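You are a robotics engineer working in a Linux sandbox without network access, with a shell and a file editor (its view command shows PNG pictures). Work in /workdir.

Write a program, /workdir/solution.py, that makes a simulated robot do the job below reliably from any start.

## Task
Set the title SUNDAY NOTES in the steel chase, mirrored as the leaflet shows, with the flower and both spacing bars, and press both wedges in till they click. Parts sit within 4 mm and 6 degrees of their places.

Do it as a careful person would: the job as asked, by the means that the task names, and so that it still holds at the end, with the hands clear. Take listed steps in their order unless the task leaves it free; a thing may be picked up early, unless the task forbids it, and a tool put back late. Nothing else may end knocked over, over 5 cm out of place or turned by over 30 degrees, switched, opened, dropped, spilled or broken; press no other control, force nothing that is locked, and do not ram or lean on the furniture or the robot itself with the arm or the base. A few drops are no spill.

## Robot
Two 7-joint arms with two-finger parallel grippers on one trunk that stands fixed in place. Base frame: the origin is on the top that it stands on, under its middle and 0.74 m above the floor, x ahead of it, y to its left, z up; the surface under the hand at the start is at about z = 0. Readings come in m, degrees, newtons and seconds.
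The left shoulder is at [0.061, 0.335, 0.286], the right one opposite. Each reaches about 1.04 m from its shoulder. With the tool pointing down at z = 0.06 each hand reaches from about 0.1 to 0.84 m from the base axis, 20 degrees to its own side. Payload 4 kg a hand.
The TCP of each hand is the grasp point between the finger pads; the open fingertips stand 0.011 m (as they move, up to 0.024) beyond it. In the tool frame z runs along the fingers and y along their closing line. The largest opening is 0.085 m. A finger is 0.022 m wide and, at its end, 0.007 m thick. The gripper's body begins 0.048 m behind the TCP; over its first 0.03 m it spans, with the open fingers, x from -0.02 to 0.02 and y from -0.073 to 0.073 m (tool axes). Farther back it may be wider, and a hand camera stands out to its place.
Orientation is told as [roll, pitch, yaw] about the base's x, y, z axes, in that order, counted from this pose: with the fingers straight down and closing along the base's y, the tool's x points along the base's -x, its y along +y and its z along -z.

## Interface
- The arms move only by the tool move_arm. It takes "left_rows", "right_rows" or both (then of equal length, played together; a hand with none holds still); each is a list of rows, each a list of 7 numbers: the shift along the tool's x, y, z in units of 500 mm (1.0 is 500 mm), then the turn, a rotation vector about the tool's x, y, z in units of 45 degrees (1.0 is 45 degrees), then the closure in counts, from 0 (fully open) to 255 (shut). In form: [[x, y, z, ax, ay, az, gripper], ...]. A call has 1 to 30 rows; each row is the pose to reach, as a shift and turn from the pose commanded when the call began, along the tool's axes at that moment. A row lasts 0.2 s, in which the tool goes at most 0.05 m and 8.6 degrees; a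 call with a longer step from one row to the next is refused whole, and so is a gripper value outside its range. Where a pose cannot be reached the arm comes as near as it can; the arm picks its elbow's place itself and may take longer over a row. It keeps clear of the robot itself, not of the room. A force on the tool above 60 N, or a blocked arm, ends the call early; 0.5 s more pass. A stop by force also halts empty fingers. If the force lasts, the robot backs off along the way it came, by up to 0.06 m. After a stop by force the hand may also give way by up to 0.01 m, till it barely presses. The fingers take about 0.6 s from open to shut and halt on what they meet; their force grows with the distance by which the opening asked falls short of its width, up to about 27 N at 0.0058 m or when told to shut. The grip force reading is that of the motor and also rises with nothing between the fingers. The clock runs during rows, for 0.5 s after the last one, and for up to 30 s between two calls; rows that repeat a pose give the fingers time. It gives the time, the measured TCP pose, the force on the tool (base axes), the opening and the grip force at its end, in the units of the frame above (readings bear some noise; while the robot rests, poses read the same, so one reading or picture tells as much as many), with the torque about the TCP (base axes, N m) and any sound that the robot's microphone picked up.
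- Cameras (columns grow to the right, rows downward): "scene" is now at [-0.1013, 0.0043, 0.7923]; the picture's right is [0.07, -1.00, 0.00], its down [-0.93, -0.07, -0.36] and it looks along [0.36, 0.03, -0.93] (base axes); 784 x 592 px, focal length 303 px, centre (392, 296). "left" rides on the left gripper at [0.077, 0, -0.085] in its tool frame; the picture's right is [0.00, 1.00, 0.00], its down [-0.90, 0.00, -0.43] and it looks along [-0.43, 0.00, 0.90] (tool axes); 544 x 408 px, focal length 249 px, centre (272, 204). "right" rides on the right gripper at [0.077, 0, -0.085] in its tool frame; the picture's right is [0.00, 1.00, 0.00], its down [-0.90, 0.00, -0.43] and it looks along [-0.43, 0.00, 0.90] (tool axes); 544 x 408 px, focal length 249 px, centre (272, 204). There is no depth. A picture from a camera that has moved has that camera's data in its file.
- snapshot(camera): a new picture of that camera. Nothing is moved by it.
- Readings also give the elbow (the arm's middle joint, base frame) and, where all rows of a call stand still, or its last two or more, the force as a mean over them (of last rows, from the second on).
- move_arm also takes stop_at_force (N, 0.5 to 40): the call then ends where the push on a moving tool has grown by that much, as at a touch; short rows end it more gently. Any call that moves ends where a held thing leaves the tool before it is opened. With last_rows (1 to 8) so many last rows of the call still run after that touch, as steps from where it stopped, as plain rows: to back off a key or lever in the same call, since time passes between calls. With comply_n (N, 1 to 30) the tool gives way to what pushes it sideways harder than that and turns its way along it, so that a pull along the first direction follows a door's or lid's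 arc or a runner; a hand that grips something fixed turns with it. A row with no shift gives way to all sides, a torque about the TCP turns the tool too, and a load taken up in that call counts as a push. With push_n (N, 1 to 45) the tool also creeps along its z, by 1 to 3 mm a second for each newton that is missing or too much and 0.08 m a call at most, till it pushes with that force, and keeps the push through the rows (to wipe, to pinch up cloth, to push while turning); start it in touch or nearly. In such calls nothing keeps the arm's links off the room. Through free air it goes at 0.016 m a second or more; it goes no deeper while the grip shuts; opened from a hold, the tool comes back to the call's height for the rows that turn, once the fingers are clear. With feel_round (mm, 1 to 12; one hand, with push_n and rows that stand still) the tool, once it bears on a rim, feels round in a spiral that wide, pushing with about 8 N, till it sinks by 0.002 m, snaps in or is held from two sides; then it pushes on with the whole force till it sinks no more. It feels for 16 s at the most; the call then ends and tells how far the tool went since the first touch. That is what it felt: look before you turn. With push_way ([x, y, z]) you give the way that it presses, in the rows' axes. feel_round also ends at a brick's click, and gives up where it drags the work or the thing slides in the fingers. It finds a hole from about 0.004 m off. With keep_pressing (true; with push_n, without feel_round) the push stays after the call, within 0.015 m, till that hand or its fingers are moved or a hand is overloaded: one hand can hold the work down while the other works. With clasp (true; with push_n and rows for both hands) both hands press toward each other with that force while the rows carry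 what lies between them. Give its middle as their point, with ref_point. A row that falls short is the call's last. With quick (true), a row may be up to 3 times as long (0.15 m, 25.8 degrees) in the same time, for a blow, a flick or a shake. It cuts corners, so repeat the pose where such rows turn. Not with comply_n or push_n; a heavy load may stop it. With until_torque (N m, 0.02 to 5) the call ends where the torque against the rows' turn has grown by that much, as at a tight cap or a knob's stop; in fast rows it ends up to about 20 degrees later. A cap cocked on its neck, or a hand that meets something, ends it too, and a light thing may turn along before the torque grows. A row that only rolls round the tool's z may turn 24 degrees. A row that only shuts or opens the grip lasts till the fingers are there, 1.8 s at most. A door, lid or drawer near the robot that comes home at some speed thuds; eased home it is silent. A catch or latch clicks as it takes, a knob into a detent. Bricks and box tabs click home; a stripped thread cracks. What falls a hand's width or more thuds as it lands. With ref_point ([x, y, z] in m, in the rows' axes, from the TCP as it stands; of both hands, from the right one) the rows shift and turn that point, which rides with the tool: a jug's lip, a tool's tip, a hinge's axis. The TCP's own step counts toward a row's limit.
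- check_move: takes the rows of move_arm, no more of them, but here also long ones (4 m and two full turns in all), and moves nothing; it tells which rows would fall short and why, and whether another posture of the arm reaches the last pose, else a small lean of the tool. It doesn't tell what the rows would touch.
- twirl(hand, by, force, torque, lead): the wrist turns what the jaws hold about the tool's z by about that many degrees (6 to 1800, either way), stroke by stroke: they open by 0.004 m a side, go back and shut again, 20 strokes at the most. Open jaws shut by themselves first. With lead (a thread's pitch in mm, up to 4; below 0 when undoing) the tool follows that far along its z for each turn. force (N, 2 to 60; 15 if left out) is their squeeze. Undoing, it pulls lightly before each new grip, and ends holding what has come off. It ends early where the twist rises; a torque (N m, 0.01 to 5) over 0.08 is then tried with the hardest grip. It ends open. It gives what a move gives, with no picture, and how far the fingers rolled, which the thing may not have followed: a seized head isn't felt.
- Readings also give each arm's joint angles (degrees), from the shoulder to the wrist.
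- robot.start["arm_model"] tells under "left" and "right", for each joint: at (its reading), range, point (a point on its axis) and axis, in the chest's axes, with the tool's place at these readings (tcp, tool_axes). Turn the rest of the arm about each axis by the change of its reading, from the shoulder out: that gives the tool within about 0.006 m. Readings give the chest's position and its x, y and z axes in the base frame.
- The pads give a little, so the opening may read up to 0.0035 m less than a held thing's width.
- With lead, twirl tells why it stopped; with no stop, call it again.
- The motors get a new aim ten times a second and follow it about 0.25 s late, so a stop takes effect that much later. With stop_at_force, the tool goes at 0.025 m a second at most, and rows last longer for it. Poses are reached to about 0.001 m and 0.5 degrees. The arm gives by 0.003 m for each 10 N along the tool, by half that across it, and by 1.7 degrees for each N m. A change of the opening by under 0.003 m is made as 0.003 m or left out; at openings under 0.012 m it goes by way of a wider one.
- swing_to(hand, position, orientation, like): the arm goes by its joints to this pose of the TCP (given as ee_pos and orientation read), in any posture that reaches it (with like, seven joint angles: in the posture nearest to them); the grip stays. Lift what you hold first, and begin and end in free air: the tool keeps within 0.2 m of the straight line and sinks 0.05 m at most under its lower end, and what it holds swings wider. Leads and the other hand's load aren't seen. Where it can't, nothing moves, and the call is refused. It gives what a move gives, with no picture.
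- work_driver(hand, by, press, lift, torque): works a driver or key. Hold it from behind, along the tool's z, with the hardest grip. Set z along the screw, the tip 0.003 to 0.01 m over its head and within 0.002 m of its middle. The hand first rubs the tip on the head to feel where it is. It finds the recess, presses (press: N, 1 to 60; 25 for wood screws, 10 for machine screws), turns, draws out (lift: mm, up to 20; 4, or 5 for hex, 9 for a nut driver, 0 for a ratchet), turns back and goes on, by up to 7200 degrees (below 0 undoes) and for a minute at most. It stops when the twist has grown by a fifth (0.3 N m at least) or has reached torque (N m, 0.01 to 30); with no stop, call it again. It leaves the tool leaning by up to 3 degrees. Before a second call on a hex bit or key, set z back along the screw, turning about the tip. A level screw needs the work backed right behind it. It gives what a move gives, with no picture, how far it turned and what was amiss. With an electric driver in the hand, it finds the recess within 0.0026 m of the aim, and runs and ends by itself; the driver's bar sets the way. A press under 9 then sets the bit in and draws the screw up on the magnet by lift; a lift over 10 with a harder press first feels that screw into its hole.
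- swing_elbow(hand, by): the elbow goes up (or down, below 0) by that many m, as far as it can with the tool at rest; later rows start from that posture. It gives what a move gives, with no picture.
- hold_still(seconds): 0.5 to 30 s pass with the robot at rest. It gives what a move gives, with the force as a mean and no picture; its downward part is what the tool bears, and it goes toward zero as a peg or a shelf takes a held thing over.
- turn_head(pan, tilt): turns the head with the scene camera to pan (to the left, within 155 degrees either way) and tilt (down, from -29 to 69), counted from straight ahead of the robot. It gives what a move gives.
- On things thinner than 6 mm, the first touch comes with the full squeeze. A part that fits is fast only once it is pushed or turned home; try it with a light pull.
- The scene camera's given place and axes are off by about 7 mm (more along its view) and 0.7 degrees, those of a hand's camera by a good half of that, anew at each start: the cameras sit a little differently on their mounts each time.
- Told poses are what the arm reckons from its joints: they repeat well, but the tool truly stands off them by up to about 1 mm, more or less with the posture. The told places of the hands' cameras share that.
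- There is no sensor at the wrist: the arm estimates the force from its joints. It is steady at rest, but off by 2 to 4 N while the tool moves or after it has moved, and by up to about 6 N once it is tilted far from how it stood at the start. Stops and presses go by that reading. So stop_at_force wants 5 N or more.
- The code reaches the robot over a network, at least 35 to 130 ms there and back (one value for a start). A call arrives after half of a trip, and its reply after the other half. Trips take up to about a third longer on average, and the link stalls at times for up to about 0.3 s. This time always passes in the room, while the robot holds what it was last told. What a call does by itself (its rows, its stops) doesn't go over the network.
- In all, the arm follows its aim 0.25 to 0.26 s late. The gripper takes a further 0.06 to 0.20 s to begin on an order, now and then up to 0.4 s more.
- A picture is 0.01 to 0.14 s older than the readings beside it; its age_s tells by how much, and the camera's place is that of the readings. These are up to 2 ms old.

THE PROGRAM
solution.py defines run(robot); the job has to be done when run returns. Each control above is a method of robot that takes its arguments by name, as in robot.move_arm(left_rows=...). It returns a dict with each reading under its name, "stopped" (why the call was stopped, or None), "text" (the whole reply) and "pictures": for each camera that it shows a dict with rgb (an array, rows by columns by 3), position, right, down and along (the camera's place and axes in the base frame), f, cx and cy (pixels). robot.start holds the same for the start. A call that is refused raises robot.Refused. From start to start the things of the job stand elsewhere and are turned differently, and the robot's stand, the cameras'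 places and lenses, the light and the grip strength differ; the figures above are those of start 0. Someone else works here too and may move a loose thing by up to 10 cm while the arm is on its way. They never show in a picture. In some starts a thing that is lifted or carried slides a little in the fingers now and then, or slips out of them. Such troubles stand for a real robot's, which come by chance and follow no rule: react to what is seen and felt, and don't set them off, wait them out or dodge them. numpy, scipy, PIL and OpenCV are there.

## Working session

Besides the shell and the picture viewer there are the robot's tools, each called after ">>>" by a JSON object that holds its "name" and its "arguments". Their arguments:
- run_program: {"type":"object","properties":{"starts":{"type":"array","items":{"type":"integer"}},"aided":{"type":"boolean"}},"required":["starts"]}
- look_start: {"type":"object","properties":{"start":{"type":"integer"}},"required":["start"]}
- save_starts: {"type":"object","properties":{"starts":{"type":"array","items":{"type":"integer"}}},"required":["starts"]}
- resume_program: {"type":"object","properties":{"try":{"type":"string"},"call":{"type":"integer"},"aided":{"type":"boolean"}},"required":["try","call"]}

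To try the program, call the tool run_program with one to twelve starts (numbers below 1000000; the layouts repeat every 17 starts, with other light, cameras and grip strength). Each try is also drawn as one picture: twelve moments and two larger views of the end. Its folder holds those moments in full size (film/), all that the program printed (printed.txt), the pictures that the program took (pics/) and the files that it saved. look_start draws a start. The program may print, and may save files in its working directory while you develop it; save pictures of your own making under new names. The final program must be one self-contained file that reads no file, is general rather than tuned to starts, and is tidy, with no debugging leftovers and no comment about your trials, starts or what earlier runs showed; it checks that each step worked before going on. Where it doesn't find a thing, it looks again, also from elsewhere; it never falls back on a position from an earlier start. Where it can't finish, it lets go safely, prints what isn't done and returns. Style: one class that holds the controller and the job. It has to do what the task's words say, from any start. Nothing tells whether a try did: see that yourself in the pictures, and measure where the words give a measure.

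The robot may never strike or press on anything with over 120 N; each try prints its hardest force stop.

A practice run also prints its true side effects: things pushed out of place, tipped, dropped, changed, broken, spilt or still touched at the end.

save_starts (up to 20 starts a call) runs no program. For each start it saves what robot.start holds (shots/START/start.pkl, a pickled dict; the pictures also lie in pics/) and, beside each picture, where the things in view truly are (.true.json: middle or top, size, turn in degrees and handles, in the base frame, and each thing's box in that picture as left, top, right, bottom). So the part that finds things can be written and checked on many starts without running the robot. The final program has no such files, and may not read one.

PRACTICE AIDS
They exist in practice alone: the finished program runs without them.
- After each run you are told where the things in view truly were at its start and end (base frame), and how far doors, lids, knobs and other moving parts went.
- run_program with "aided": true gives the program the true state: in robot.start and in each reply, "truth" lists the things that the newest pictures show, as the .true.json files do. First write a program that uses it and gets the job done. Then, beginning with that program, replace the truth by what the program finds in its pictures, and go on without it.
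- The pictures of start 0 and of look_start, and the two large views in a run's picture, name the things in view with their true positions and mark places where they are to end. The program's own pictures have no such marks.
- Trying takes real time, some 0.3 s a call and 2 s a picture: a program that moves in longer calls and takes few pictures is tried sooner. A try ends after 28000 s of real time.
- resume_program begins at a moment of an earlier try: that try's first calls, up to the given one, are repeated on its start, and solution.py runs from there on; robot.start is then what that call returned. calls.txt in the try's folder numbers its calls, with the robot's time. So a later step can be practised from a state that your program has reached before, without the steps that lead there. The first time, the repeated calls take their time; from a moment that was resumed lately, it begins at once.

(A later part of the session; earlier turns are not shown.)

```bash
cd /workdir && cat src/d_vparts.py
```

```text
# ---------------------------------------------------------------- finding parts

FACE = 0.001 * grid(np.arange(-6, 7, 2), np.arange(-10, 11, 2), [10.7])


def colour_of(kind):
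    return {'bar': 'blue', 'wedge': 'red'}.get(kind, 'wood')


@cache
def body(kind):
    """Corners of a part; those of a block without its raised sign."""
    half = HALF_SIZES[kind]
    top, bottom = (rectangle(-half, half, side * half[2]) for side in (1, -1))
    if kind == 'wedge':
        return np.concatenate([top, bottom + (0, 0, CHAMFER[2]), bottom - np.sign(bottom) * (*CHAMFER[:2], 0)])
    return np.concatenate([top - (0, 0, RELIEF * (kind != 'bar')), bottom])


@cache
def sign_of(kind):
    """A block's sign: points and directions along its outline, and the block's face at 10 and 1 pixels a millimetre."""
    loops = [np.array([point.split(',') for point in loop.split()], int) for loop in OUTLINES[kind].split('/')]
    face = np.full((10 * WIDTHS[kind], 320), 255, np.uint8)
    cv2.fillPoly(face, [loop[:, ::-1] + (160, 5 * WIDTHS[kind]) for loop in loops], 0)
    small = cv2.resize(np.float32(face), None, fx=0.1, fy=0.1, interpolation=cv2.INTER_AREA)
    corners = [np.c_[1e-4 * loop, np.full(len(loop), HALF_SIZES[kind][2])] for loop in loops]
    sides = [side for loop in corners for side in zip(loop, np.roll(loop, -1, 0)) if norm(side[1] - side[0]) > 0.0012]
    points, ways = along(sides, 0.0015)
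    return Record(points=points, ways=ways, face=face, small=cv2.GaussianBlur(small, (3, 3), 0))


def part_edges(kind):
    """A part as a model for fit_edges: its outline, and its sign if that faces the camera."""
    def model(view, pose):
        points, ways = around(silhouette(view, pose, body(kind)), 0.004 if kind == 'bar' else 0.002)
        ends = (kind == 'bar') & (np.abs(ways[:, 0]) < 0.5)
        edges = [(colour_of(kind), points[~ends], ways[~ends]), ('navy', points[ends], ways[ends])]
        eye = (inv(pose) @ view.pose)[:3, 3]
        if kind in OUTLINES and unit(eye)[2] > 0.4:
            points, ways = sign_of(kind).points, sign_of(kind).ways
            facing = (np.cross(ways, (0, 0, 1)) * (eye - points)).sum(1) > 0
            edges.append(('red' if kind == '*' else 'dark', points - np.outer(facing, (0, 0, RELIEF)), ways))
        return edges
    return model


def looseness(pose, rise, tilt):
    """How far a resting part may stray along and about its own axes."""
    upright = np.abs(pose[2, :3]) > 0.7
    return np.concatenate([np.where(upright, rise, 0.006), np.where(upright, 0.3, tilt)])


def fit_part(views, kind, pose, sigma, boxes=(), starts=((0, 0, 0),), pivot=np.eye(4)):
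    """A part's pose from its edges and the share of them that fit, the best of some shifted first guesses."""
    reach = max(3, round(0.003 * views[0].f / norm(views[0].pose[:3, 3] - pose[:3, 3])))
    fits = [fit_edges(views, part_edges(kind), shift(*start) @ pose, sigma, (reach, 3, 2, 2), boxes, pose, pivot)
            for start in starts]
    return max(fits, key=lambda fit: round(fit[1], 1))


def levelled(kind, pose):
    """The pose without tilts that are too small to tell."""
    least = {'bar': (0.0013, 0.003, 0.003), 'wedge': 0.002 if abs(pose[2, 2]) < 0.96 else 0.01}.get(kind, 0.0013)
    up = np.where(np.abs(pose[2, :3]) * HALF_SIZES[kind] < least, 0, pose[2, :3])
    return pose @ frame(Rotation.align_vectors([pose[2, :3]], [up])[0].as_matrix())


def settled(views, kind, pose, boxes):
    """A resting part's pose from several views, and the share of its edges that fit."""
    pose = fit_part(views, kind, pose, looseness(pose, 0.004, 0.15), boxes)[0]
    return fit_part(views, kind, levelled(kind, pose), looseness(pose, 0.004, 1e-4), boxes)


def resting(kind, rot, place):
    """The pose of a part that lies on the table or on a board, turned as given."""
    return frame(rot[..., :3, :3], (place[0], place[1], BOARD / 2 + np.abs(rot[2, :3]) @ HALF_SIZES[kind]))


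def read_sign(view, place, top=0.024):
    """The likeliest kinds and poses of a block that stands upright near a place."""
    patch = 0.001 * grid(np.arange(-32, 33), np.arange(-35, 36), [0])
    poses = shift(place[0], place[1], top) @ turn('z', np.arange(0, 360, 10))
    images = np.float32(sample(tone(view, 'light'), project(view, mapped(poses, patch)))).reshape(-1, 65, 71)
    guesses = []
    for kind in OUTLINES:
        face = sign_of(kind).small
        scores = np.array([cv2.matchTemplate(image, face, cv2.TM_CCOEFF_NORMED) for image in images])
        scores = scores[:18] if kind in REVERSIBLE else scores
        for _ in range(3):
            yaw, *corner = np.unravel_index(scores.argmax(), scores.shape)
            middle = 0.001 * (corner + (np.array(face.shape) - (65, 71)) / 2)
            guesses.append((scores.max(), kind, poses[yaw] @ shift(*middle, -0.0105)))
            scores[np.arange(yaw - 3, yaw + 4) % len(scores)] = 0
    guesses.sort(key=lambda guess: -guess[0])
    return [(kind, pose) for score, kind, pose in guesses[:5] if score > max(0.4, guesses[0][0] - 0.12)]


def sign_match(view, kind, pose):
    """The correlation between a picture and the look of a block's face."""
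    half = HALF_SIZES[kind]
    points = grid(*[np.arange(0.0004 - size, size - 0.0003, 0.0004) for size in half[:2]], [half[2] - RELIEF])
    points = points[visible(view, mapped(pose, points))]
    if len(points) < 1000:
        return 0.0
    rays = (inv(pose) @ view.pose)[:3, 3] - points
    places = points + half + np.multiply.outer(np.linspace(0, RELIEF, 4), rays / np.maximum(rays[:, 2:], 1e-3))
    expected = sample(sign_of(kind).face, 1e4 * places[..., 1::-1]).min(0)
    return np.nan_to_num(np.corrcoef(expected, sample(tone(view, 'light'), project(view, mapped(pose, points))))[0, 1])


def in_sight(view, kind, pose, boxes=()):
    """The share of a part that a view would show, and none if it looks at it too flatly."""
    points = mapped(pose, grid(np.linspace(-1, 1, 5), (-1, 0, 1), (-1, 1)) * HALF_SIZES[kind])
    return visible(view, points, boxes).mean() * (unit(view.pose[:3, 3] - pose[:3, 3])[2] > 0.55)


def shadow(chart, kind, pose):
    """The polygon that a part covers on a chart, in its cells."""
    places = ground(chart.view, project(chart.view, mapped(pose, body(kind))), CHART_HEIGHT)
    return cv2.convexHull(np.float32(mapped(inv(chart.pose), places)[:, 1::-1] / CHART_CELL))[:, 0]


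def slid(chart, kind, poses):
    """Slides a part from each of some poses to where it covers most votes nearby: their sums, and the new poses."""
    reach = 65 if kind == 'bar' else 26
    middle = shadow(chart, kind, poses[0]).mean(0)
    window = cv2.getRectSubPix(chart.votes[kind], (2 * reach + 1, 2 * reach + 1), middle.tolist())
    scores, slides = [], []
    for pose in poses:
        corners = shadow(chart, kind, pose)
        low = np.floor(corners.min(0))
        stamp = np.zeros(np.minimum(corners.max(0) - low + 2, 2 * reach).astype(int)[::-1], np.float32)
        cv2.fillConvexPoly(stamp, np.int32(np.round(16 * (corners - low))), 1, shift=4)
        _, score, _, corner = cv2.minMaxLoc(cv2.matchTemplate(window, stamp, cv2.TM_CCORR))
        scores.append(score)
        slides.append(chart.pose[:3, :2] @ (corner + middle - reach - low)[::-1] * CHART_CELL)
    return np.array(scores), frame(at=np.array(slides)) @ poses


def resting_poses(kind, place):
    """The ways in which a part may lie on the table at a place."""
    yaws = turn('z', np.arange(0, 180, 4 if kind == 'bar' else 10))
    return np.array([resting(kind, yaw @ turn(*side), place) for side in RESTING_SIDES[kind] for yaw in yaws])


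def match_outline(chart, kind, place):
    """The likeliest resting poses of a part whose colour shows near a place."""
    scores, poses = slid(chart, kind, resting_poses(kind, place))
    chosen = []
    for index in np.argsort(-scores):
        known = any(near(pose, twin, np.inf, 45) for pose in chosen for twin in turn('z', [0, 180]) @ poses[index])
        if scores.max() - scores[index] <= 0.4 * abs(scores.max()) and not known:
            chosen.append(poses[index])
    return chosen


def inkiness(view, pose, points, boxes=()):
    """How much some points of a block look like its sign rather than like wood or the table."""
    points = mapped(pose, points)
    pixels = project(view, points[visible(view, points, boxes)])
    dark, wood, red = (sample(tone(view, name), pixels) for name in ('dark', 'wood', 'red'))
    return np.mean(((dark > 0.3) & (wood < 0.1)) | (red > 0.6)) if len(pixels) > 10 else 0.15


def face_ink(view, pose):
    """How much the side of a block that is taken for its face looks like it."""
    return inkiness(view, pose, FACE, [(pose @ shift(z=-0.002), HALF_SIZES['block'] - (0, 0, 0.002), 0)])


def overlap(view, kind, pose, boxes, alike):
    """How well a part's outline and the patch of its colour cover each other, from 0 to 1.

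    Signs count for neither, nor does what boxes hide of the part, nor the colour of things alike around it.
    """
    corners = project(view, mapped(pose, silhouette(view, pose, body(kind))))
    scale = view.f / norm(view.pose[:3, 3] - pose[:3, 3])
    pixels = corners.mean(0) + scale * grid(*[np.linspace(-1, 1, 70)] * 2) * (HALF_SIZES[kind].max() + 0.019)
    outward = unit(np.roll(corners, -1, 0) - corners)[:, ::-1] * (-1, 1)
    beyond = ((pixels[:, None] - corners) * outward).sum(-1).max(1) / scale
    eye, floor = view.pose[:3, 3], ground(view, pixels, BOARD)
    surface = eye + (floor - eye) * crossing(view, floor, (pose, HALF_SIZES[kind], 0))[0][:, None]
    counted = np.where(beyond < 0, visible(view, surface, boxes), (beyond < 0.009) & visible(view, floor, alike))
    colour, dark, red = (sample(tone(view, name), pixels) for name in (colour_of(kind), 'dark', 'red'))
    counted &= (red < 0.55) | (kind == 'wedge')
    coloured = counted & (colour > (0.35 if kind == 'block' else 0.55) * np.percentile(colour[beyond < 0], 80))
    inside = counted & (beyond < 0) & (coloured | (dark < 0.3) | (kind != 'block'))
    return (inside & coloured).sum() / max(1, (inside | coloured).sum())


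def judged(view, kind, pose, boxes):
    """A guess at a part, fitted to a view: its pose, whether it fits and is sure, and how good the view was."""
    pose, share = fit_part([view], kind, pose, looseness(pose, 0.002, 0.02 if kind == 'wedge' else 0.1), boxes)
    match = sign_match(view, kind, pose) if kind in OUTLINES else share
    sight = view.pose[:3, 3] - pose[:3, 3]
    part = Record(kind=kind, pose=levelled(kind, pose), fits=share > 0.55 and match > 0.7, merit=match + share / 4,
                  quality=view.f / norm(sight) * unit(sight)[2] ** 2)
    part.merit += 0.15 * (kind == 'bar' and face_up(part))
    part.merit -= (kind == 'wedge') * (0.15 * (pose[2, 2] < -0.7) + 0.08 * (abs(pose[2, 1]) > 0.7))
    if kind == 'block':
        ink, cover = face_ink(view, pose), overlap(view, kind, pose, boxes, boxes)
        part.merit += ink - 8 * max(0, 0.88 - cover) - 3 * np.sort(np.abs(pose[2, :3]))[1]
        part.quality *= 0.8 + ink
        part.fits = share > 0.5 and cover > 0.85 and part.quality > CLOSE_LOOK \
            and inkiness(view, frame(at=pose[:3, 3]), FACE * (1, 0.6, 1)) < 0.2
    part.sure = part.fits and in_sight(view, kind, pose, boxes) > 0.85
    return part


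def identify(chart, kind, place, boxes):
    """The part that rests near a place."""
    view = chart.view
    if view.f / norm(view.pose[:3, 3] - place) < LEAST_SCALE:
        return Record(kind=kind, pose=match_outline(chart, kind, place)[0], sure=False, quality=0)
    if kind == 'block':
        fits = [fit for fit in (judged(view, *guess, boxes) for guess in read_sign(view, place)) if fit.fits]
        if fits:
            return max(fits, key=lambda fit: fit.merit)
    poses = match_outline(chart, kind, place)
    if kind != 'bar':
        poses += [pose @ turn('x', 180) for pose in poses if abs(pose[2, 2]) < 0.5]
    return max((judged(view, kind, pose, boxes) for pose in poses), key=lambda fit: fit.merit)


def leaning_poses(kind, place):
    """The ways in which a part may lean on something at a place."""
    if kind == 'bar':
        yaw, pitch, roll = grid(np.arange(0, 180, 4), np.arange(-15, 16, 7.5), np.arange(0, 180, 30)).T
        return shift(*place) @ turn('z', yaw) @ turn('y', pitch) @ turn('x', roll)
    yaw, roll = grid(np.arange(0, 180, 10), np.arange(0, 180, 15)).T
    return np.concatenate([shift(*place) @ turn('z', yaw) @ turn('x', roll) @ turn(axis, 90) for axis in 'xyz'])


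def match_leaning(charts, kind, place):
    """The likeliest leaning poses of a part near a place, each set where the views' rays to it meet."""
    scores, poses = map(np.array, zip(*(slid(chart, kind, leaning_poses(kind, place)) for chart in charts)))
    scores, eyes, chosen = scores.sum(0), np.array([chart.view.pose[:3, 3] for chart in charts]), []
    for _ in range(6):
        best = poses[:, scores.argmax()]
        rays = unit(best[:, :3, 3] - eyes)
        across = np.eye(3) - rays[:, :, None] * rays[:, None]
        chosen.append(frame(best[0, :3, :3], np.linalg.solve(across.sum(0), np.einsum('vij,vj', across, eyes))))
        scores[np.abs((poses[0, :, :3, :3] * best[0, :3, :3]).sum(1)).min(1) > 0.92] = -np.inf
    return chosen


def tumbled(charts, kind, place, boxes):
    """The kind and pose of a part near a place from several views, however it lies; the pose is None if none fits."""
    views, sigma = [chart.view for chart in charts], np.array([0.005] * 3 + [0.2] * 3)

    def beside(pose):
        return max(0, gap(np.array([(*place[:2], pose[2, 3])]), 0.002, [(pose, HALF_SIZES[kind], 0)]))

    def rated(guess):
        pose, share = fit_part(views, kind, guess, sigma, boxes)
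        cover = np.mean([overlap(view, kind, pose, boxes, charts[0].alike[kind]) for view in views])
        sunk = max(0, -0.003 - corners_of(kind, pose)[:, 2].min())
        return (share + 2 * cover) / 3 - 20 * (sunk + beside(pose)) + 0.03 * (np.abs(pose[2, :3]).max() > 0.98), pose

    guesses = [*match_outline(charts[0], kind, place), *match_leaning(charts, kind, place)]
    flips = turn('x', [0, 180] if kind == 'wedge' else [0])
    merit, pose = max((rated(guess @ flip) for guess in guesses for flip in flips), key=lambda fit: fit[0])
    if kind == 'block':
        for letter, guess in read_sign(views[0], pose[:3, 3], max(0.024, pose[2, 3] + 0.0105)):
            upright, share = fit_part(views, letter, guess, sigma, boxes)
            if share > 0.55 and not beside(upright) and min(sign_match(view, letter, upright) for view in views) > 0.7:
                return letter, levelled(letter, upright)
        pose = max((rated(guess)[1] for guess in pose @ turn('y', [0, 90, 180, 270])),
                   key=lambda pose: max(face_ink(view, pose) for view in views) + pose[2, 2] / 50)
    if kind == 'bar' and pose[2, 2] < 0:
        pose = pose @ turn('x', 180)
    return kind, levelled(kind, pose) if merit > 0.7 else None


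def blobs(mask):
    """The connected pieces of a mask, largest first, each as the indices of its cells."""
    _, labels, stats, _ = cv2.connectedComponentsWithStats(mask)
    cells = np.argwhere(labels)
    order = 1 + np.argsort(-stats[1:, cv2.CC_STAT_AREA])
    return [cells[labels[tuple(cells.T)] == label] for label in order[:40]]


def colour_masks(chart, seen):
    """Which cells of a chart show a block, a wedge or a bar."""
    pixels = np.float32(project(chart.view, chart.places))
    wood, red, blue, dark = (cv2.remap(tone(chart.view, name), pixels, None, cv2.INTER_LINEAR)
                             for name in ('wood', 'red', 'blue', 'dark'))
    tinted, reddish = seen & (red < 0.55) & (wood > 1.4 * red), np.uint8(seen & (red > 0.55))
    plain = tinted & (wood > np.maximum(0.22, 0.25 * dark))
    near_wood = cv2.dilate(np.uint8(plain & (chart.votes['block'] > 0)), np.ones((15, 15)))
    wooden = near_wood * (tinted & (wood > 0.12)) | plain
    for cells in blobs(reddish):
        if len(cells) * CHART_CELL ** 2 < FLOWER_AREA:
            wooden[tuple(cells.T)], reddish[tuple(cells.T)] = 1, 0
    wooden = cv2.morphologyEx(wooden, cv2.MORPH_CLOSE, cv2.getStructuringElement(cv2.MORPH_ELLIPSE, (9, 9)))
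    wooden = cv2.morphologyEx(wooden, cv2.MORPH_OPEN, np.ones((5, 5)))
    for cells in blobs(wooden):
        if cells.min() < 10 or (wooden.shape - cells).min() < 10:
            wooden[tuple(cells.T)] = 0
    return {'wedge': reddish, 'block': wooden, 'bar': np.uint8(seen & (blue > 0.65))}


def make_chart(view, chase, boxes, known):
    """A view laid out on the table. For each kind of part, a cell votes 1 if it has its colour, else -1.

    Cells do not vote if they are hidden, or show a known thing that may look alike.
    """
    pose = chase @ shift(*TABLE[0], CHART_HEIGHT)
    axes = [np.arange(0, high - low, CHART_CELL) for low, high in zip(*TABLE)]
    places = mapped(pose, grid(*axes, [0])).reshape(len(axes[0]), -1, 3)
    marks = [(chase @ shift(*np.mean(mark, 0), RIM), (*np.ptp(mark, axis=0) / 2, 0), 0.003) for mark in RED_MARKS]
    coarse = places[1::3, 1::3]
    seen = visible(view, coarse, boxes) & (unit(view.pose[:3, 3] - coarse)[..., 2] > 0.4)
    seen, unmarked = (cv2.erode(cv2.resize(np.uint8(mask), places.shape[1::-1], interpolation=cv2.INTER_NEAREST), None)
                      for mask in (seen, seen & visible(view, coarse, marks)))
    votes = {'wedge': np.float32(unmarked), 'block': np.float32(unmarked), 'bar': np.float32(seen)}
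    chart = Record(view=view, pose=pose, places=places, votes=votes, alike={'wedge': marks, 'block': [], 'bar': []})
    for part in known:
        kinds = {'*': ['block', 'wedge'], 'wedge': ['block', 'wedge'], 'bar': ['bar']}.get(part.kind, ['block'])
        strike(chart, part, kinds, 0)
        for kind in kinds:
            chart.alike[kind] += boxes_of([part])
    for kind, mask in colour_masks(chart, seen > 0).items():
        votes[kind] *= 2.0 * mask - 1
    return chart


def strike(chart, part, kinds, vote):
    """Sets the votes of the cells that a part covers."""
    corners = np.int32(np.round(shadow(chart, part.kind, part.pose)))
    for kind in kinds:
        cv2.fillConvexPoly(chart.votes[kind], corners, vote)
        cv2.polylines(chart.votes[kind], [corners], True, vote, 3)


def find_parts(view, chase, boxes, known=()):
    """All parts that show on the table, except in or behind some boxes; known parts are left out too."""
    chart, parts = make_chart(view, chase, boxes, known), []
    for kind, votes in chart.votes.items():
        for _ in range(20):
            cells = next(iter(blobs(np.uint8(votes > 0))), [])
            if len(cells) * CHART_CELL ** 2 < LEAST_AREA[kind]:
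                break
            cell = cells[norm(cells - cells.mean(0), axis=1).argmin()]
            parts.append(identify(chart, kind, chart.places[tuple(cell)], [*boxes, *boxes_of(known)]))
            strike(chart, parts[-1], chart.votes, -1)
            cv2.circle(votes, cell[::-1].tolist(), 4, -1, -1)
    return parts
```

```bash
cd /workdir && cat src/a_head.py && cat src/g_hands.py && cat dev/trace.py dev/build.py dev/sum.sh dev/ed.py
```

```text
"""Sets SUNDAY NOTES in the chase, step by step as the leaflet shows, and locks it with both wedges.

Lengths are in metres, angles in degrees, poses are 4 x 4 matrices in the base frame. The chase's own frame lies on
the table under its middle: x points away from the red marks, y towards the leaflet. A part that sits in its place has
the same axes as the chase.
"""
from functools import cache, partial
from itertools import chain, islice, product
from types import SimpleNamespace as Record

import cv2
import numpy as np
from numpy.linalg import inv, norm
from scipy.ndimage import map_coordinates
from scipy.spatial.transform import Rotation

HANDS = ('left', 'right')

# The robot.
UPPER_ARM, FOREARM, WRIST_LENGTH, FINGER_LINK, FULL_OPENING = 0.4208, 0.3143, 0.3095, 0.0572, 0.0853
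FINGER_WIDTH, ELBOW_RADIUS = 0.022, 0.062
# The elbow picks its own way: it is given this much room, and may stray so far for each degree that a joint turns.
ELBOW_ROOM, ELBOW_DRIFT = 0.02, 0.0005
LIMIT_MARGIN = (8, 4, 8, 6, 8, 3, 9)
FINGERS_DOWN = np.diag([-1.0, 1.0, -1.0, 1.0])
CAMERA_MOUNT = np.array([[0, -0.90279, -0.43009, 0.077], [1, 0, 0, 0], [0, -0.43009, 0.90279, -0.085], [0, 0, 0, 1]])
# Edges of one half of the open gripper that its camera sees (tool frame).
GRIPPER_EDGES = 1e-3 * np.array([
    [(10.79, 42.61, 7.94), (10.79, 48.49, 8.05)], [(-6.43, 42.5, 10), (6.73, 42.5, 10.04)],
    [(-10.03, 42.5, -19.43), (-9.97, 42.5, 6.2)], [(7.89, 55.67, -10.02), (7.98, 55.69, -22.21)],
    [(11.29, 8.19, -49.4), (11.35, 14.27, -49.43)], [(10.89, 0.62, -51.12), (10.91, 6.58, -49.53)],
    [(14.13, 26, -53.46), (13.63, 31.92, -46.5)], [(8.08, 61.25, -32.36), (8.07, 65.98, -34.09)],
    [(12.05, 74.48, -39.44), (13.47, 72.44, -45.9)]])

# The chase, and the table that it is screwed to (chase frame).
POCKET, OUTSIDE, RIM, FLOOR = (0.0771, 0.05075), (0.0907, 0.0644), 0.016, 0.004
RED_MARKS = (((-0.0883, 0.0225), (-0.0801, 0.0467)), ((-0.0883, -0.0279), (-0.0801, -0.0037)))
TABLE = ((-0.72, -0.37), (0.73, 0.475))
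LEAFLET_WIDTH, LEAFLET_LENGTH, LEAFLET_LEAN = 0.422, 0.308, 27

# Colours: mixes of the logarithms of red, green and blue, each relative to the table's colour.
TONES = {'light': (0.3, 0.5, 0.2), 'dark': (-0.3, -0.5, -0.2), 'red': (1, -1, 0), 'wood': (1, 0, -1),
         'blue': (-1, 0, 1), 'navy': (-1.15, -0.25, 0.9), 'paper': (-1.5, 0.5, 2)}

# The parts; '*' is the flower.
ROWS = ('SUNDAY', 'NOTES*')
NAMES = {'*': 'flower', 'bar': 'spacing bar'}
REVERSIBLE = ('S', 'O', '*', 'bar', 'wedge', 'block')
WIDTHS = {'S': 19, 'U': 23, 'N': 25, 'D': 22, 'A': 23, 'Y': 23, 'O': 23, 'T': 22, 'E': 20, '*': 26}
HALF_SIZES = {kind: 0.0005 * np.array(size) for kind, size in
              [*((kind, (width, 32, 23)) for kind, width in WIDTHS.items()),
               ('block', (22.5, 32, 23)), ('bar', (153, 18, 14)), ('wedge', (18, 30, 34)), ('chase', (220, 170, 16))]}
RELIEF, CHAMFER = 0.0022, (0.003, 0.003, 0.008)

# The turns from standing face up to the ways in which a part whose sign does not show may rest.
RESTING_SIDES = {'block': (('y', 90), ('x', 90), ('x', 180)), 'bar': (('x', 0), ('x', 90)),
                 'wedge': (('y', 90), ('x', 90), ('x', 0), ('x', 180))}

# Parts are sought on a chart of the table; they are told apart from so many pixels a metre on.
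CHART_CELL, CHART_HEIGHT, LEAST_SCALE, CLOSE_LOOK, ALL_ROUND = 0.002, 0.018, 700, 1050, 10000
LEAST_AREA, FLOWER_AREA = {'block': 2.5e-4, 'wedge': 4e-4, 'bar': 5e-4}, 5.2e-4

# Handling.
BOARD, LOWEST_TIPS, BAR_GRIP = 0.005, 0.0062, 0.007
CARRY_HEIGHT, TIPPING = 0.046, 48
VIAS = ((0, 0, 0), (0, -0.13, 0), (-0.16, -0.04, 0), (0.18, -0.04, 0), (0.11, -0.12, 0), (-0.14, 0.05, 0))
MOST_STEPS, MOST_MISHAPS = 150, 20
PARKED = np.array([0, 5, 0, 62, 0, 110, 0])

    # ------------------------------------------------------------ choosing grasps

    def toil(self, hand, tool):
        """How much work it is to bring the tool to a pose; infinite where the arm cannot get there."""
        joints = self.free_postures(hand, tool)
        work = effort(self.joints(hand), joints) / 2 + strain(self.arms[hand], joints)
        return work.min(initial=np.inf) + 0.4 * (other(hand) in self.busy)

    def holds(self, part, pose, grasps):
        """The grasps with which a hand can take a part that lies at a pose, the best first."""
        pose = grounded(part.kind, pose)
        poses = twins(part.kind, pose) if pose[2, 2] > 0.7 else [pose]
        choices = []
        for pose, grasp, hand in product(poses, grasps, HANDS):
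            tool = pose @ grasp.pose
            toil = self.toil(hand, tool)
            if toil == np.inf or not len(self.free_postures(hand, tool @ HOVER)):
                continue
            way = np.array([tool, tool @ shift(z=-0.015), tool @ HOVER])
            spare = next((spare for spare in (0.016, 0.008)
                          if self.hand_gap(hand, way, shape_of(grasp.width + spare), part).min() > 0.0002), None)
            standoff = spare and next((step for step in STANDOFFS if len(self.free_postures(hand, tool @ step))
                                       and self.hand_gap(hand, tool @ step, shape_of(0.05)) > 0.008), None)
            tries = sum(near(tool, aim, 0.015, 20) + near(tool, aim, 0.03, 360) for used, aim in self.failed
                        if used == hand)
            if standoff is not None and tries < 4:
                shut = shape_of(grasp.width - 0.002)
                pinches = gap(mapped(tool, shut.centres), shut.radii, self.part_boxes(part)) < 0
                choices.append(Record(hand=hand, pose=pose, grasp=grasp, opening=grasp.width + spare, standoff=standoff,
                                      load=Record(kind=part.kind, width=grasp.width, pose=squared(inv(grasp.pose))),
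                                      cost=grasp.cost + toil + (spare < 0.01) + tries / 2 + 2 * pinches))
        return sorted(choices, key=lambda hold: hold.cost)

    def can_put(self, hand, part, width, tools):
        """Whether a hand reaches some poses and has room there to let go of a part."""
        return all(len(self.free_postures(hand, tool)) for tool in (tools[0], tools[-1])) \
            and self.hand_gap(hand, np.array(tools), shape_of(width + 0.004), part).min() > 0

    def setting_holds(self, part, pose):
        """The holds with which a part can go straight into the next slot of its kind."""
        kind, slot = next((entry for entry in SLOTS[self.seated:] if entry[0] == part.kind), SLOTS[0])
        way = self.chase @ slot @ way_in(kind)[[0, -1]]
        choices = [hold for hold in self.holds(part, pose, setting_grasps(kind, slot)) if hold.hand in self.chases
                   and self.can_put(hold.hand, part, hold.grasp.width, way @ hold.grasp.pose)]
        for hold in choices:
            hold.targets, hold.purpose = [way @ hold.grasp.pose], 'set'
            hold.cost += self.toil(hold.hand, hold.targets[0][0]) / 2
        return sorted(choices, key=lambda hold: hold.cost)

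    def shifting_holds(self, part, pose, roll, wanted=lambda pose: True):
        """The holds with which a part can be moved, or rolled by a quarter turn, to wanted poses on free spots."""
        spots = self.free_spots(part.kind, part)
        grasps = (rolling_grasps if roll else moving_grasps)(part.kind, pose)
        for hold in self.holds(part, pose, grasps)[:24]:
            hold.rest, hold.purpose = hold.grasp.box @ turn('y', -90 * roll), 'roll' if roll else 'move'
            places = self.places_for(hold.hand, hold.load, hold.rest, hold.pose @ hold.grasp.pose, spots, part)
            places = (place for place in places if not near(place, pose, 0.04, 25) and wanted(place))
            hold.spots = list(islice(places, 3))
            hold.targets = [[shift(z=0.025) @ tool, tool] for tool in (spot @ hold.grasp.pose for spot in hold.spots)]
            if hold.spots:
                yield hold

    def turning_holds(self, part, pose, wanted=lambda pose: True):
        """The holds with which a part that is not face up gets a quarter turn; a bar is tipped over where it lies."""
        if part.kind != 'bar':
            yield from self.shifting_holds(part, pose, True, wanted)
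            return
        for hold in self.holds(part, pose, tipping_grasps(pose)):
            tool, hold.purpose = hold.pose @ hold.grasp.tipped, 'tip'
            hold.targets = [[shift(z=0.025) @ tool, shift(z=0.01) @ tool]]
            if self.can_put(hold.hand, part, hold.grasp.width + 0.004, hold.targets[0]):
                yield hold

    def dragging_holds(self, part):
        """The holds with which a part that no fingers fit around can be dragged to where it has more room."""
        boxes = [*self.part_boxes(part), *self.rim_boxes(), *self.trunk_boxes(0.04), *self.room_boxes()]
        headings = turn('z', yaw_of(part.pose) + np.arange(0, 360, 15))
        ways = mapped(headings, [(0.02, 0, 0), (0.04, 0, 0)]).reshape(-1, 3)
        sections = corners_of(part.kind, part.pose).reshape(-1, 4, 3)
        rooms = gap(sections + np.linspace(0, ways, 9)[..., None, None, :], 0, boxes)
        gains = (rooms[-1] - rooms[0]).mean(1) * (rooms.min((0, 2)) > min(rooms[0].min(), 0.002) - 0.001)
        for hold in self.holds(part, part.pose, dragging_grasps(part.kind, part.pose)) if gains.max() > 0.005 else ():
            hold.way, hold.purpose = ways[gains.argmax()], 'drag'
            yield hold

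    def free_spots(self, kind, skip=None):
        """Poses on the table or on a board with room for a part and a hand around them, and how awkward each is."""
        size = HALF_SIZES[kind] * (1, 1, 0) if kind == 'bar' else np.array([0.017, 0.017, 0])
        choices = grid(np.arange(-0.42, 0.43, 0.035), np.arange(-0.245, 0.18, 0.035), [0], np.arange(0, 360, 30))
        spots = self.chase @ frame(at=choices[:, :3]) @ turn('z', choices[:, 3])
        points = mapped(spots, grid(np.linspace(-1, 1, 5), (-1, 0, 1), [0]) * (size + (0.012, 0.012, 0)))
        blue = sample(tone(self.overview, 'blue'), project(self.overview, points))
        table, board = (np.abs(blue) < 0.13).mean(1), ((blue > 0.2) & (blue < 0.6)).mean(1)
        spots[:, 2, 3] += BOARD * (board > table)
        boxes = [*self.part_boxes(skip), *self.rim_boxes(), (self.chase, (*POCKET, RIM), 0)]
        tall = gap(points, 0, [*self.trunk_boxes(), *self.room_boxes()])
        room = np.minimum(gap(points, 0, boxes), tall - 0.05)
        reach = np.array([norm(spots[:, :2, 3] - arm.points[1, :2], axis=1) for arm in self.arms.values()])
        awkward = np.maximum(0, np.abs(reach - 0.47) - 0.1)
        costs = norm(choices[:, :2], axis=1) + 4 * awkward.min(0) + awkward.max(0) - 4 * np.minimum(room, 0.04) \
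            - 2 * np.minimum(tall, 0.15) + 0.05 * board
        fine = visible(self.overview, points).all(1) & (np.minimum(table, board) < 0.1) & (room > 0.012)
        return Record(poses=spots[fine], costs=costs[fine])

    def places_for(self, hand, load, rest, start, spots, skip=None):
        """Poses on free spots, with the part's frame `rest` level, at which a hand can leave its load."""
        poses = spots.poses @ shift(z=np.abs(rest[:3, 2]) @ HALF_SIZES[load.kind]) @ inv(rest)
        tools = poses @ inv(load.pose)
        wrists = norm(tools[:, :3, 3] - WRIST_LENGTH * tools[:, :3, 2] - self.arms[hand].points[1], axis=1)
        distances, angles = apart(start, tools)
        costs = spots.costs + distances / 3 + angles / 600 + 3 * np.maximum(0, np.abs(wrists - 0.52) - 0.12)
        fine = (poses[index] for index in np.argsort(costs)[:300] if self.can_put(
            hand, skip, load.width + 0.012, [shift(z=0.025) @ tools[index], tools[index] @ HOVER, tools[index]]))
        return islice(fine, 30)

    def leads_on(self, part, hold, joints):
        """Whether a tool path leads from a grasp, made in a given posture, to one of the hold's targets."""
        tool, shape = hold.pose @ hold.grasp.pose, shape_of(0, hold.load)
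        return any(any(self.routes(hold.hand, joints, [tool, *target], shape, part)) for target in hold.targets)

    def handy(self, part, pose):
        """Whether a part that lay at a pose could be set, or else rolled, from there without lifting it high."""
        if pose[2, 2] > 0.7 and part.kind == 'block':
            return True
        holds = self.setting_holds(part, pose) if pose[2, 2] > 0.7 else self.turning_holds(part, pose)
        for hold in islice(holds, 3):
            joints = self.free_postures(hold.hand, hold.pose @ hold.grasp.pose)
            if self.leads_on(part, hold, joints[strain(self.arms[hold.hand], joints).argmin()]):
                return True
        return False

    # ------------------------------------------------------------ taking and putting down

    def approach(self, part, holds, low):
        """Brings a hand near a part for the first of some holds to which there is a way, and returns that hold.

        If the part is to stay low, the arm takes a posture from which it can carry it along a tool path.
        """
        for hold in islice(holds, 8):
            tool, self.opening[hold.hand] = hold.pose @ hold.grasp.pose, hold.opening
            suits = partial(self.leads_on, part, hold) if low else None
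            if self.travel(hold.hand, tool @ hold.standoff, [tool @ HOVER, tool], suits):
                return hold
        return None

    def take(self, part, hold):
        """Measures a part in two pictures, grips it and lifts it. Tells if it lay as planned for."""
        hand, kind, grasp = hold.hand, part.kind, hold.grasp
        views, before = [self.view(hand)], part.pose
        self.failed.append((hand, hold.pose @ grasp.pose))
        self.notice(views[0])
        pose = min(twins(kind, part.pose), key=lambda twin: apart(hold.pose, twin)[1])
        if part.kind != kind or not self.knows(part) or apart(hold.pose, pose)[1] > 15:
            return False
        boxes = [*self.part_boxes(part), *self.rim_boxes()]
        starts = grid(*[(0, -0.003, 0.003)] * 2, [0]) if part.pose is before else [(0, 0, 0)]
        pose = fit_part(views, kind, pose, looseness(pose, 0.002, 0.05), boxes, starts)[0]
        self.go(hand, [levelled(kind, pose) @ grasp.pose @ HOVER])
        views.append(self.view(hand))
        pose, share = settled(views, kind, pose, boxes)
        if kind == 'wedge' and face_up(part):
            flipped, rival = settled(views, kind, shift(z=0.007) @ pose @ turn('x', 180), boxes)
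            if rival > share + 0.06 + 10 * min(0, corners_of(kind, pose)[:, 2].min()):
                part.pose, part.quality = flipped, ALL_ROUND
                return False
        part.sure, part.quality = False, 0
        if share < 0.5:
            part.fails, part.looks = part.fails + 1, 0
            return False
        part.pose = pose = grounded(kind, pose, -0.001)
        tool = pose @ grasp.pose
        self.go(hand, [tool @ shift(z=-0.03)])
        self.go(hand, [tool], step=0.005, stop_at_force=12)
        self.set_opening(hand, 0)
        self.load[hand] = Record(kind=kind, width=grasp.width, pose=squared(inv(self.tool(hand)) @ pose))
        self.forget(part)
        if kind == 'block' and 0.016 < self.state[hand + '_grip_width'] < 0.034:
            self.load[hand].width = self.state[hand + '_grip_width']
        if kind == 'bar' and abs(abs(self.state[hand + '_grip_width'] - grasp.width) - 0.004) < 0.001:
            part = self.let_go(hand, 0.012)
            part.pose, part.sure = max(part.pose @ turn('x', [90, -90]), key=lambda pose: pose[2, 2]), True
            return False
        self.check_grip(hand)
        self.go(hand, [shift(z=0.015) @ self.aim[hand]], step=0.008)
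        self.check_grip(hand)
        self.failed.pop()
        return True

    def holding(self, hand):
        """Whether the opening agrees with the load's width."""
        return -0.0055 < self.state[hand + '_grip_width'] - self.load[hand].width < 0.0045

    def check_grip(self, hand):
        if not self.holding(hand):
            raise RuntimeError(f'the {self.load[hand].kind} is not in the {hand} hand')

    def let_go(self, hand, spare):
        """Opens the fingers and draws them back. The part counts as a loose one that lies where it was left."""
        load, self.load[hand] = self.load[hand], None
        part = loose(load.kind, self.tool(hand) @ load.pose)
        self.parts.append(part)
        self.set_opening(hand, load.width + spare)
        self.move(hand, [self.aim[hand] @ shift(z=-0.02)], step=0.01)
        return part

    def tip_over(self, hand, tool):
        """Stands a bar on one of its lower edges, leaning so far that it falls flat once the fingers are gone."""
        if not self.travel(hand, shift(z=0.025) @ tool, [shift(z=0.01) @ tool]):
            raise RuntimeError('no way to tip the bar over')
        self.check_grip(hand)
        self.move(hand, [shift(z=-0.001) @ tool], step=0.002, stop_at_force=6)
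        part = self.let_go(hand, 0.005)
        part.pose = resting('bar', turn('z', yaw_of(part.pose)), part.pose[:3, 3])
        self.move(hand, [shift(z=0.04) @ self.aim[hand]])

    def drag(self, part, hold):
        """Drags a part along under the shut fingers; where it ends is to be seen anew."""
        self.go(hold.hand, [hold.pose @ hold.grasp.pose @ HOVER])
        self.press(hold.hand, hold.pose @ hold.grasp.top, 8, hold.way)
        vars(part).update(vars(loose(part.kind, shift(*hold.way) @ part.pose)), fails=part.fails + 1)

    def put_aside(self, hand, rest, planned=()):
        """Puts the load down with its frame `rest` level, at one of some planned poses or else on any free spot."""
        load = self.load[hand]
        poses = [*planned, *islice(self.places_for(hand, load, rest, self.aim[hand], self.free_spots(load.kind)), 8)]
        for go_to, pose in product((self.sweep_to, self.swing_over), poses):
            tool = pose @ inv(load.pose)
            if self.can_put(hand, None, load.width + 0.012, [tool]) and go_to(hand, shift(z=0.025) @ tool, [tool]):
                self.check_grip(hand)
                self.move(hand, [shift(z=0.008) @ tool], step=0.005, stop_at_force=12)
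                self.move(hand, [shift(z=-0.001) @ tool], step=0.002, stop_at_force=8)
                self.check_grip(hand)
                if self.tool(hand)[2, 3] - tool[2, 3] > 0.012:
                    self.parts.append(loose('block', pose))
                    raise RuntimeError(f'something lies under the {load.kind}')
                part = self.let_go(hand, 0.016)
                part.pose, part.sure = pose, load.kind != 'block'
                return
        raise RuntimeError(f'no room to put the {load.kind} down')
import pickle, time, traceback, os
np.set_printoptions(suppress=True,linewidth=200,precision=1)
TN={'letter %s block'%k.lower():k for k in WIDTHS}; TN.update({'flower block':'*','spacing bar':'bar','locking wedge':'wedge'})
LOG=open('trace.txt','w')
def log(*a): print(*a,file=LOG,flush=True)
LAST=[0]
def fit_part(*a,_f=fit_part,**k):
    LAST[0]=_f(*a,**k); return LAST[0]
class Dev(Typesetter):
    n=0; views=[]; clicks=0
    def t(self): return '%4.0f'%self.state['time_s']
    def call(self,name,**k):
        r=super().call(name,**k)
        extra={key:v for key,v in self.state.items() if 'hear' in key}
        if 'push_n' in k: h=[x for x in HANDS if x+'_rows' in k][0]; log(self.t(),'   push',k.get('push_n'),'z %.1f'%(1e3*self.state[h+'_ee_pos'][2]),np.array(self.state[h+'_force']))
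        if r or extra: log(self.t(),'   !',name,(r or '')[:70],extra or '')
        self.clicks+='snap' in str(extra)
        for key in extra: del self.state[key]
        return r
    def view(self,camera,picture=None):
        v=super().view(camera,picture)
        if picture is None: self.n+=1; picture=self.state['pictures'][camera]
        v.n=self.n
        pickle.dump(dict(pic=picture,pose=v.pose,tool=getattr(v,'tool',None),cover=v.cover,colour=self.colours[camera],chase=self.chase,leaflet=self.leaflet,seated=self.seated,parts=self.parts,load=self.load,camera=camera),open('v%03d.pkl'%self.n,'wb'))
        return v
    def rel(self,pose): return (inv(self.chase)@pose)[:3,3]*1e3
    def notice(self,view):
        super().notice(view); log(self.t(),'  v%d:'%view.n,' '.join(p.kind+('' if p.sure else '?') for p in self.parts))
    def examine(self,part):
        log(self.t(),'examine',part.kind,self.rel(part.pose),part.looks); super().examine(part)
    def puzzle_out(self,part,view):
        n=self.n; a=(part.kind,part.pose.copy()); c=time.process_time(); super().puzzle_out(part,view); tr=self.truth(view.camera,part)
        pickle.dump(dict(views=list(range(n,self.n+1)),kind=a[0],pose=a[1],known=[p for p in self.parts if p.sure and p is not part],truth=tr),open('p%03d.pkl'%n,'wb'))
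        log(self.t(),'  PUZZLE v%d-%d'%(n,self.n),a[0],'->',part.kind,part.quality==ALL_ROUND,self.rel(part.pose),np.round(part.pose[2,:3],2).tolist(),'tilt %.0f'%np.degrees(np.arccos(part.pose[2,2].clip(-1,1))),tr and ('true',TN[tr['name']],self.rel(shift(*tr['centre'])),round(tr['tilt'])),'cpu %.0f'%(time.process_time()-c))
    def truth(self,camera,part):
        t=[x for x in self.state.get('truth') or [] if x['name'] in TN and colour_of(TN[x['name']])==colour_of(part.kind)]
        return min(t,key=lambda x:norm(x['centre']-part.pose[:3,3]),default=None)
    def swing(self,hand,stops):
        t=self.state['time_s']; super().swing(hand,stops); log(self.t(),'  swing','LOADED' if self.load[hand] else '',hand,'%.0f s'%(self.state['time_s']-t))
    def take(self,part,hold):
        g=hold.pose@hold.grasp.pose
        log(self.t(),'take',part.kind,hold.hand,self.rel(part.pose),hold.purpose.upper(),'lean %.0f cost %.1f'%(np.degrees(np.arccos(min(1,-g[2,2]))),hold.cost))
        r=super().take(part,hold)
        log(self.t(),'  taken',r,'v%d'%self.n,part.pose[:3,3]*1e3,'tilt %.1f'%np.degrees(np.arccos(min(1,np.abs(part.pose[2,:3]).max()))),'width %.1f'%(1e3*self.state[hold.hand+'_grip_width'])); return r
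    def drag(self,part,hold):
        a=self.rel(part.pose); super().drag(part,hold); self.state={**self.state,**self.robot.snapshot(camera=hold.hand)}; tr=self.truth(hold.hand,part)
        log(self.t(),'DRAG',part.kind,hold.hand,a,'->',self.rel(part.pose),'true',tr and (self.rel(shift(*tr['centre'])),tr['tilt']))
    def put_aside(self,hand,*a):
        super().put_aside(hand,*a); log(self.t(),'  put aside',self.rel(self.parts[-1].pose))
    def measure_load(self,hand,view):
        a=self.load[hand].pose; super().measure_load(hand,view); o=offset(a,self.load[hand].pose); log(self.t(),'  v%d load moved'%view.n,o[:3]*1e3,np.degrees(o[3:]))
    def fit_chase(self,view,pose,*b):
        r=super().fit_chase(view,pose,*b); o=offset(pose,r); log(self.t(),'  v%d chase'%view.n,o[:3]*1e3,'%.2f'%np.degrees(o[5])); return r
    def move(self,hand,corners,*a,**k):
        r=super().move(hand,corners,*a,**k); l=self.load[hand]
        if r and 'short' in r: log('     short:',offset(corners[-1],self.tool(hand))[:3]*1e3,self.joints(hand),np.array(self.state[hand+'_force']),[(k,str(v)[:150]) for k,v in self.state.items() if k not in self.robot.start and not any(w in k for w in ('taken','allow','mean','stopped in'))])
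        if l and k.get('stop_at_force')==15 and l.kind in ('bar','wedge'):
            o=offset(self.chase@SLOTS[self.seated][1],self.tool(hand)@l.pose); log(self.t(),'    at',o[:3]*1e3,np.degrees(o[3:]),'force',np.array(self.state[hand+'_force'])@self.chase[:3,:3])
        return r
    def let_go(self,hand,spare):
        f=np.array(self.state[hand+'_force']); p=super().let_go(hand,spare); o=offset(self.chase@SLOTS[self.seated][1],p.pose)
        if norm(o[:3])<0.02: log(self.t(),'  let go',o[:3]*1e3,np.degrees(o[3:]),'force',f@self.chase[:3,:3])
        return p
    def inspect(self):
        self.quiet=[]; n=self.seated; super().inspect(); q=np.array(self.quiet or [[0]*4]); self.quiet=None
        log(self.t(),'inspect v%d'%self.n,n,'->',self.seated,self.astray,'worst mm %.1f yaw %.1f'%tuple(q[:,:2].max(0)),'share %.2f match %.2f'%tuple(q[:,2:].min(0)))
    def feel(self,hand,seat,goal):
        r=super().feel(hand,seat,goal); log(self.t(),'    felt',r[:3,3]*1e3,'%.2f'%yaw_of(r),'force',np.array(self.state[hand+'_force'])@self.chase[:3,:3]); return r
    quiet=None
    def sits(self,view,index):
        kind,slot=SLOTS[index]; r=super().sits(view,index); p,s=LAST[0]
        if kind not in OUTLINES:
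            if self.quiet is None or (kind=='bar' and not r): log(self.t(),'  v%d sits'%view.n,kind,r)
            return r
        if self.quiet is not None: o=offset(self.chase@slot,p); self.quiet.append((1e3*norm(o[:3]),abs(np.degrees(o[5])),s,sign_match(view,kind,p))); return r
        o=offset(self.chase@slot,p); log(self.t(),'  v%d sits'%view.n,kind,r,o[:3]*1e3,np.degrees(o[3:]),round(s,2),'%.2f'%sign_match(view,kind,p) if kind in OUTLINES else ''); return r
    def attempt(self,step,*a):
        def s(*a):
            try: step(*a)
            except Exception:
                log(self.t(),'TROUBLE',traceback.format_exc().splitlines()[-1][:90],[l.split()[-1] for l in traceback.format_exc().splitlines() if l.startswith('  File')][1:]); raise
        return super().attempt(s,*a)
DEV=Dev
def run(robot):
    d=DEV(robot)
    try: d.work()
    except Exception: log(traceback.format_exc()); print(traceback.format_exc()[-600:])
    T=robot.snapshot(camera='scene').get('truth') or []; E=[]
    for k,s in SLOTS[:d.seated]:
        P=d.chase@s; c=[t for t in T if TN.get(t['name'])==k]
        if c:
            t=min(c,key=lambda t:norm(t['centre']-P[:3,3])); sym=180 if k in REVERSIBLE else 360
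            E.append((1e3*norm(t['centre']-P[:3,3]),abs((t['yaw']-yaw_of(P)+sym/2)%sym-sym/2),t['tilt']))
    print('truth of',len(E),'worst mm/yaw/tilt',np.max(E,0) if E else '','clicks',d.clicks)
    print('seated',d.seated,'time',d.t(),'pictures',d.n,'cpu %.0f'%time.process_time())
import sys, glob
# build.py [dev tail files...]: final build without arguments
s=''.join(open(f).read() for f in sorted(glob.glob('/workdir/src/[a-y]_*.py')))
if len(sys.argv)>1:
    for f in sys.argv[1:]: s+='\n\n'+open(f).read()
else: s+=open('/workdir/src/z_run.py').read()
compile(s,'solution.py','exec')
open('/workdir/solution.py','w').write(s); print(len(s.splitlines()),'lines')
#!/bin/bash
# compact story of a run: dev/sum.sh runs/NNN_startS [all]
for r in "$@"; do echo "== $r"; grep -E 'TROUBLE|short:|LOADED|taken False|False \[|Error|!' $r/trace.txt | grep -v "heard': 'snap" | sed 's/RuntimeError: //; s/; the comm.*\[/ [/; s/stopped in row [0-9]* //' | cut -c1-${W:-170} | head -${N:-12}; done
def sub(p,*pairs):
    p=p if p.startswith('/') else '/workdir/'+p
    s=open(p).read()
    for a,b in zip(pairs[::2],pairs[1::2]):
        assert a in s,(p,a); s=s.replace(a,b)
    open(p,'w').write(s)
def cut(p,start,end,new):
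    p='/workdir/'+p; s=open(p).read(); a=s.index(start); b=s.index(end,a) if end else len(s); open(p,'w').write(s[:a]+new+s[b:])
```

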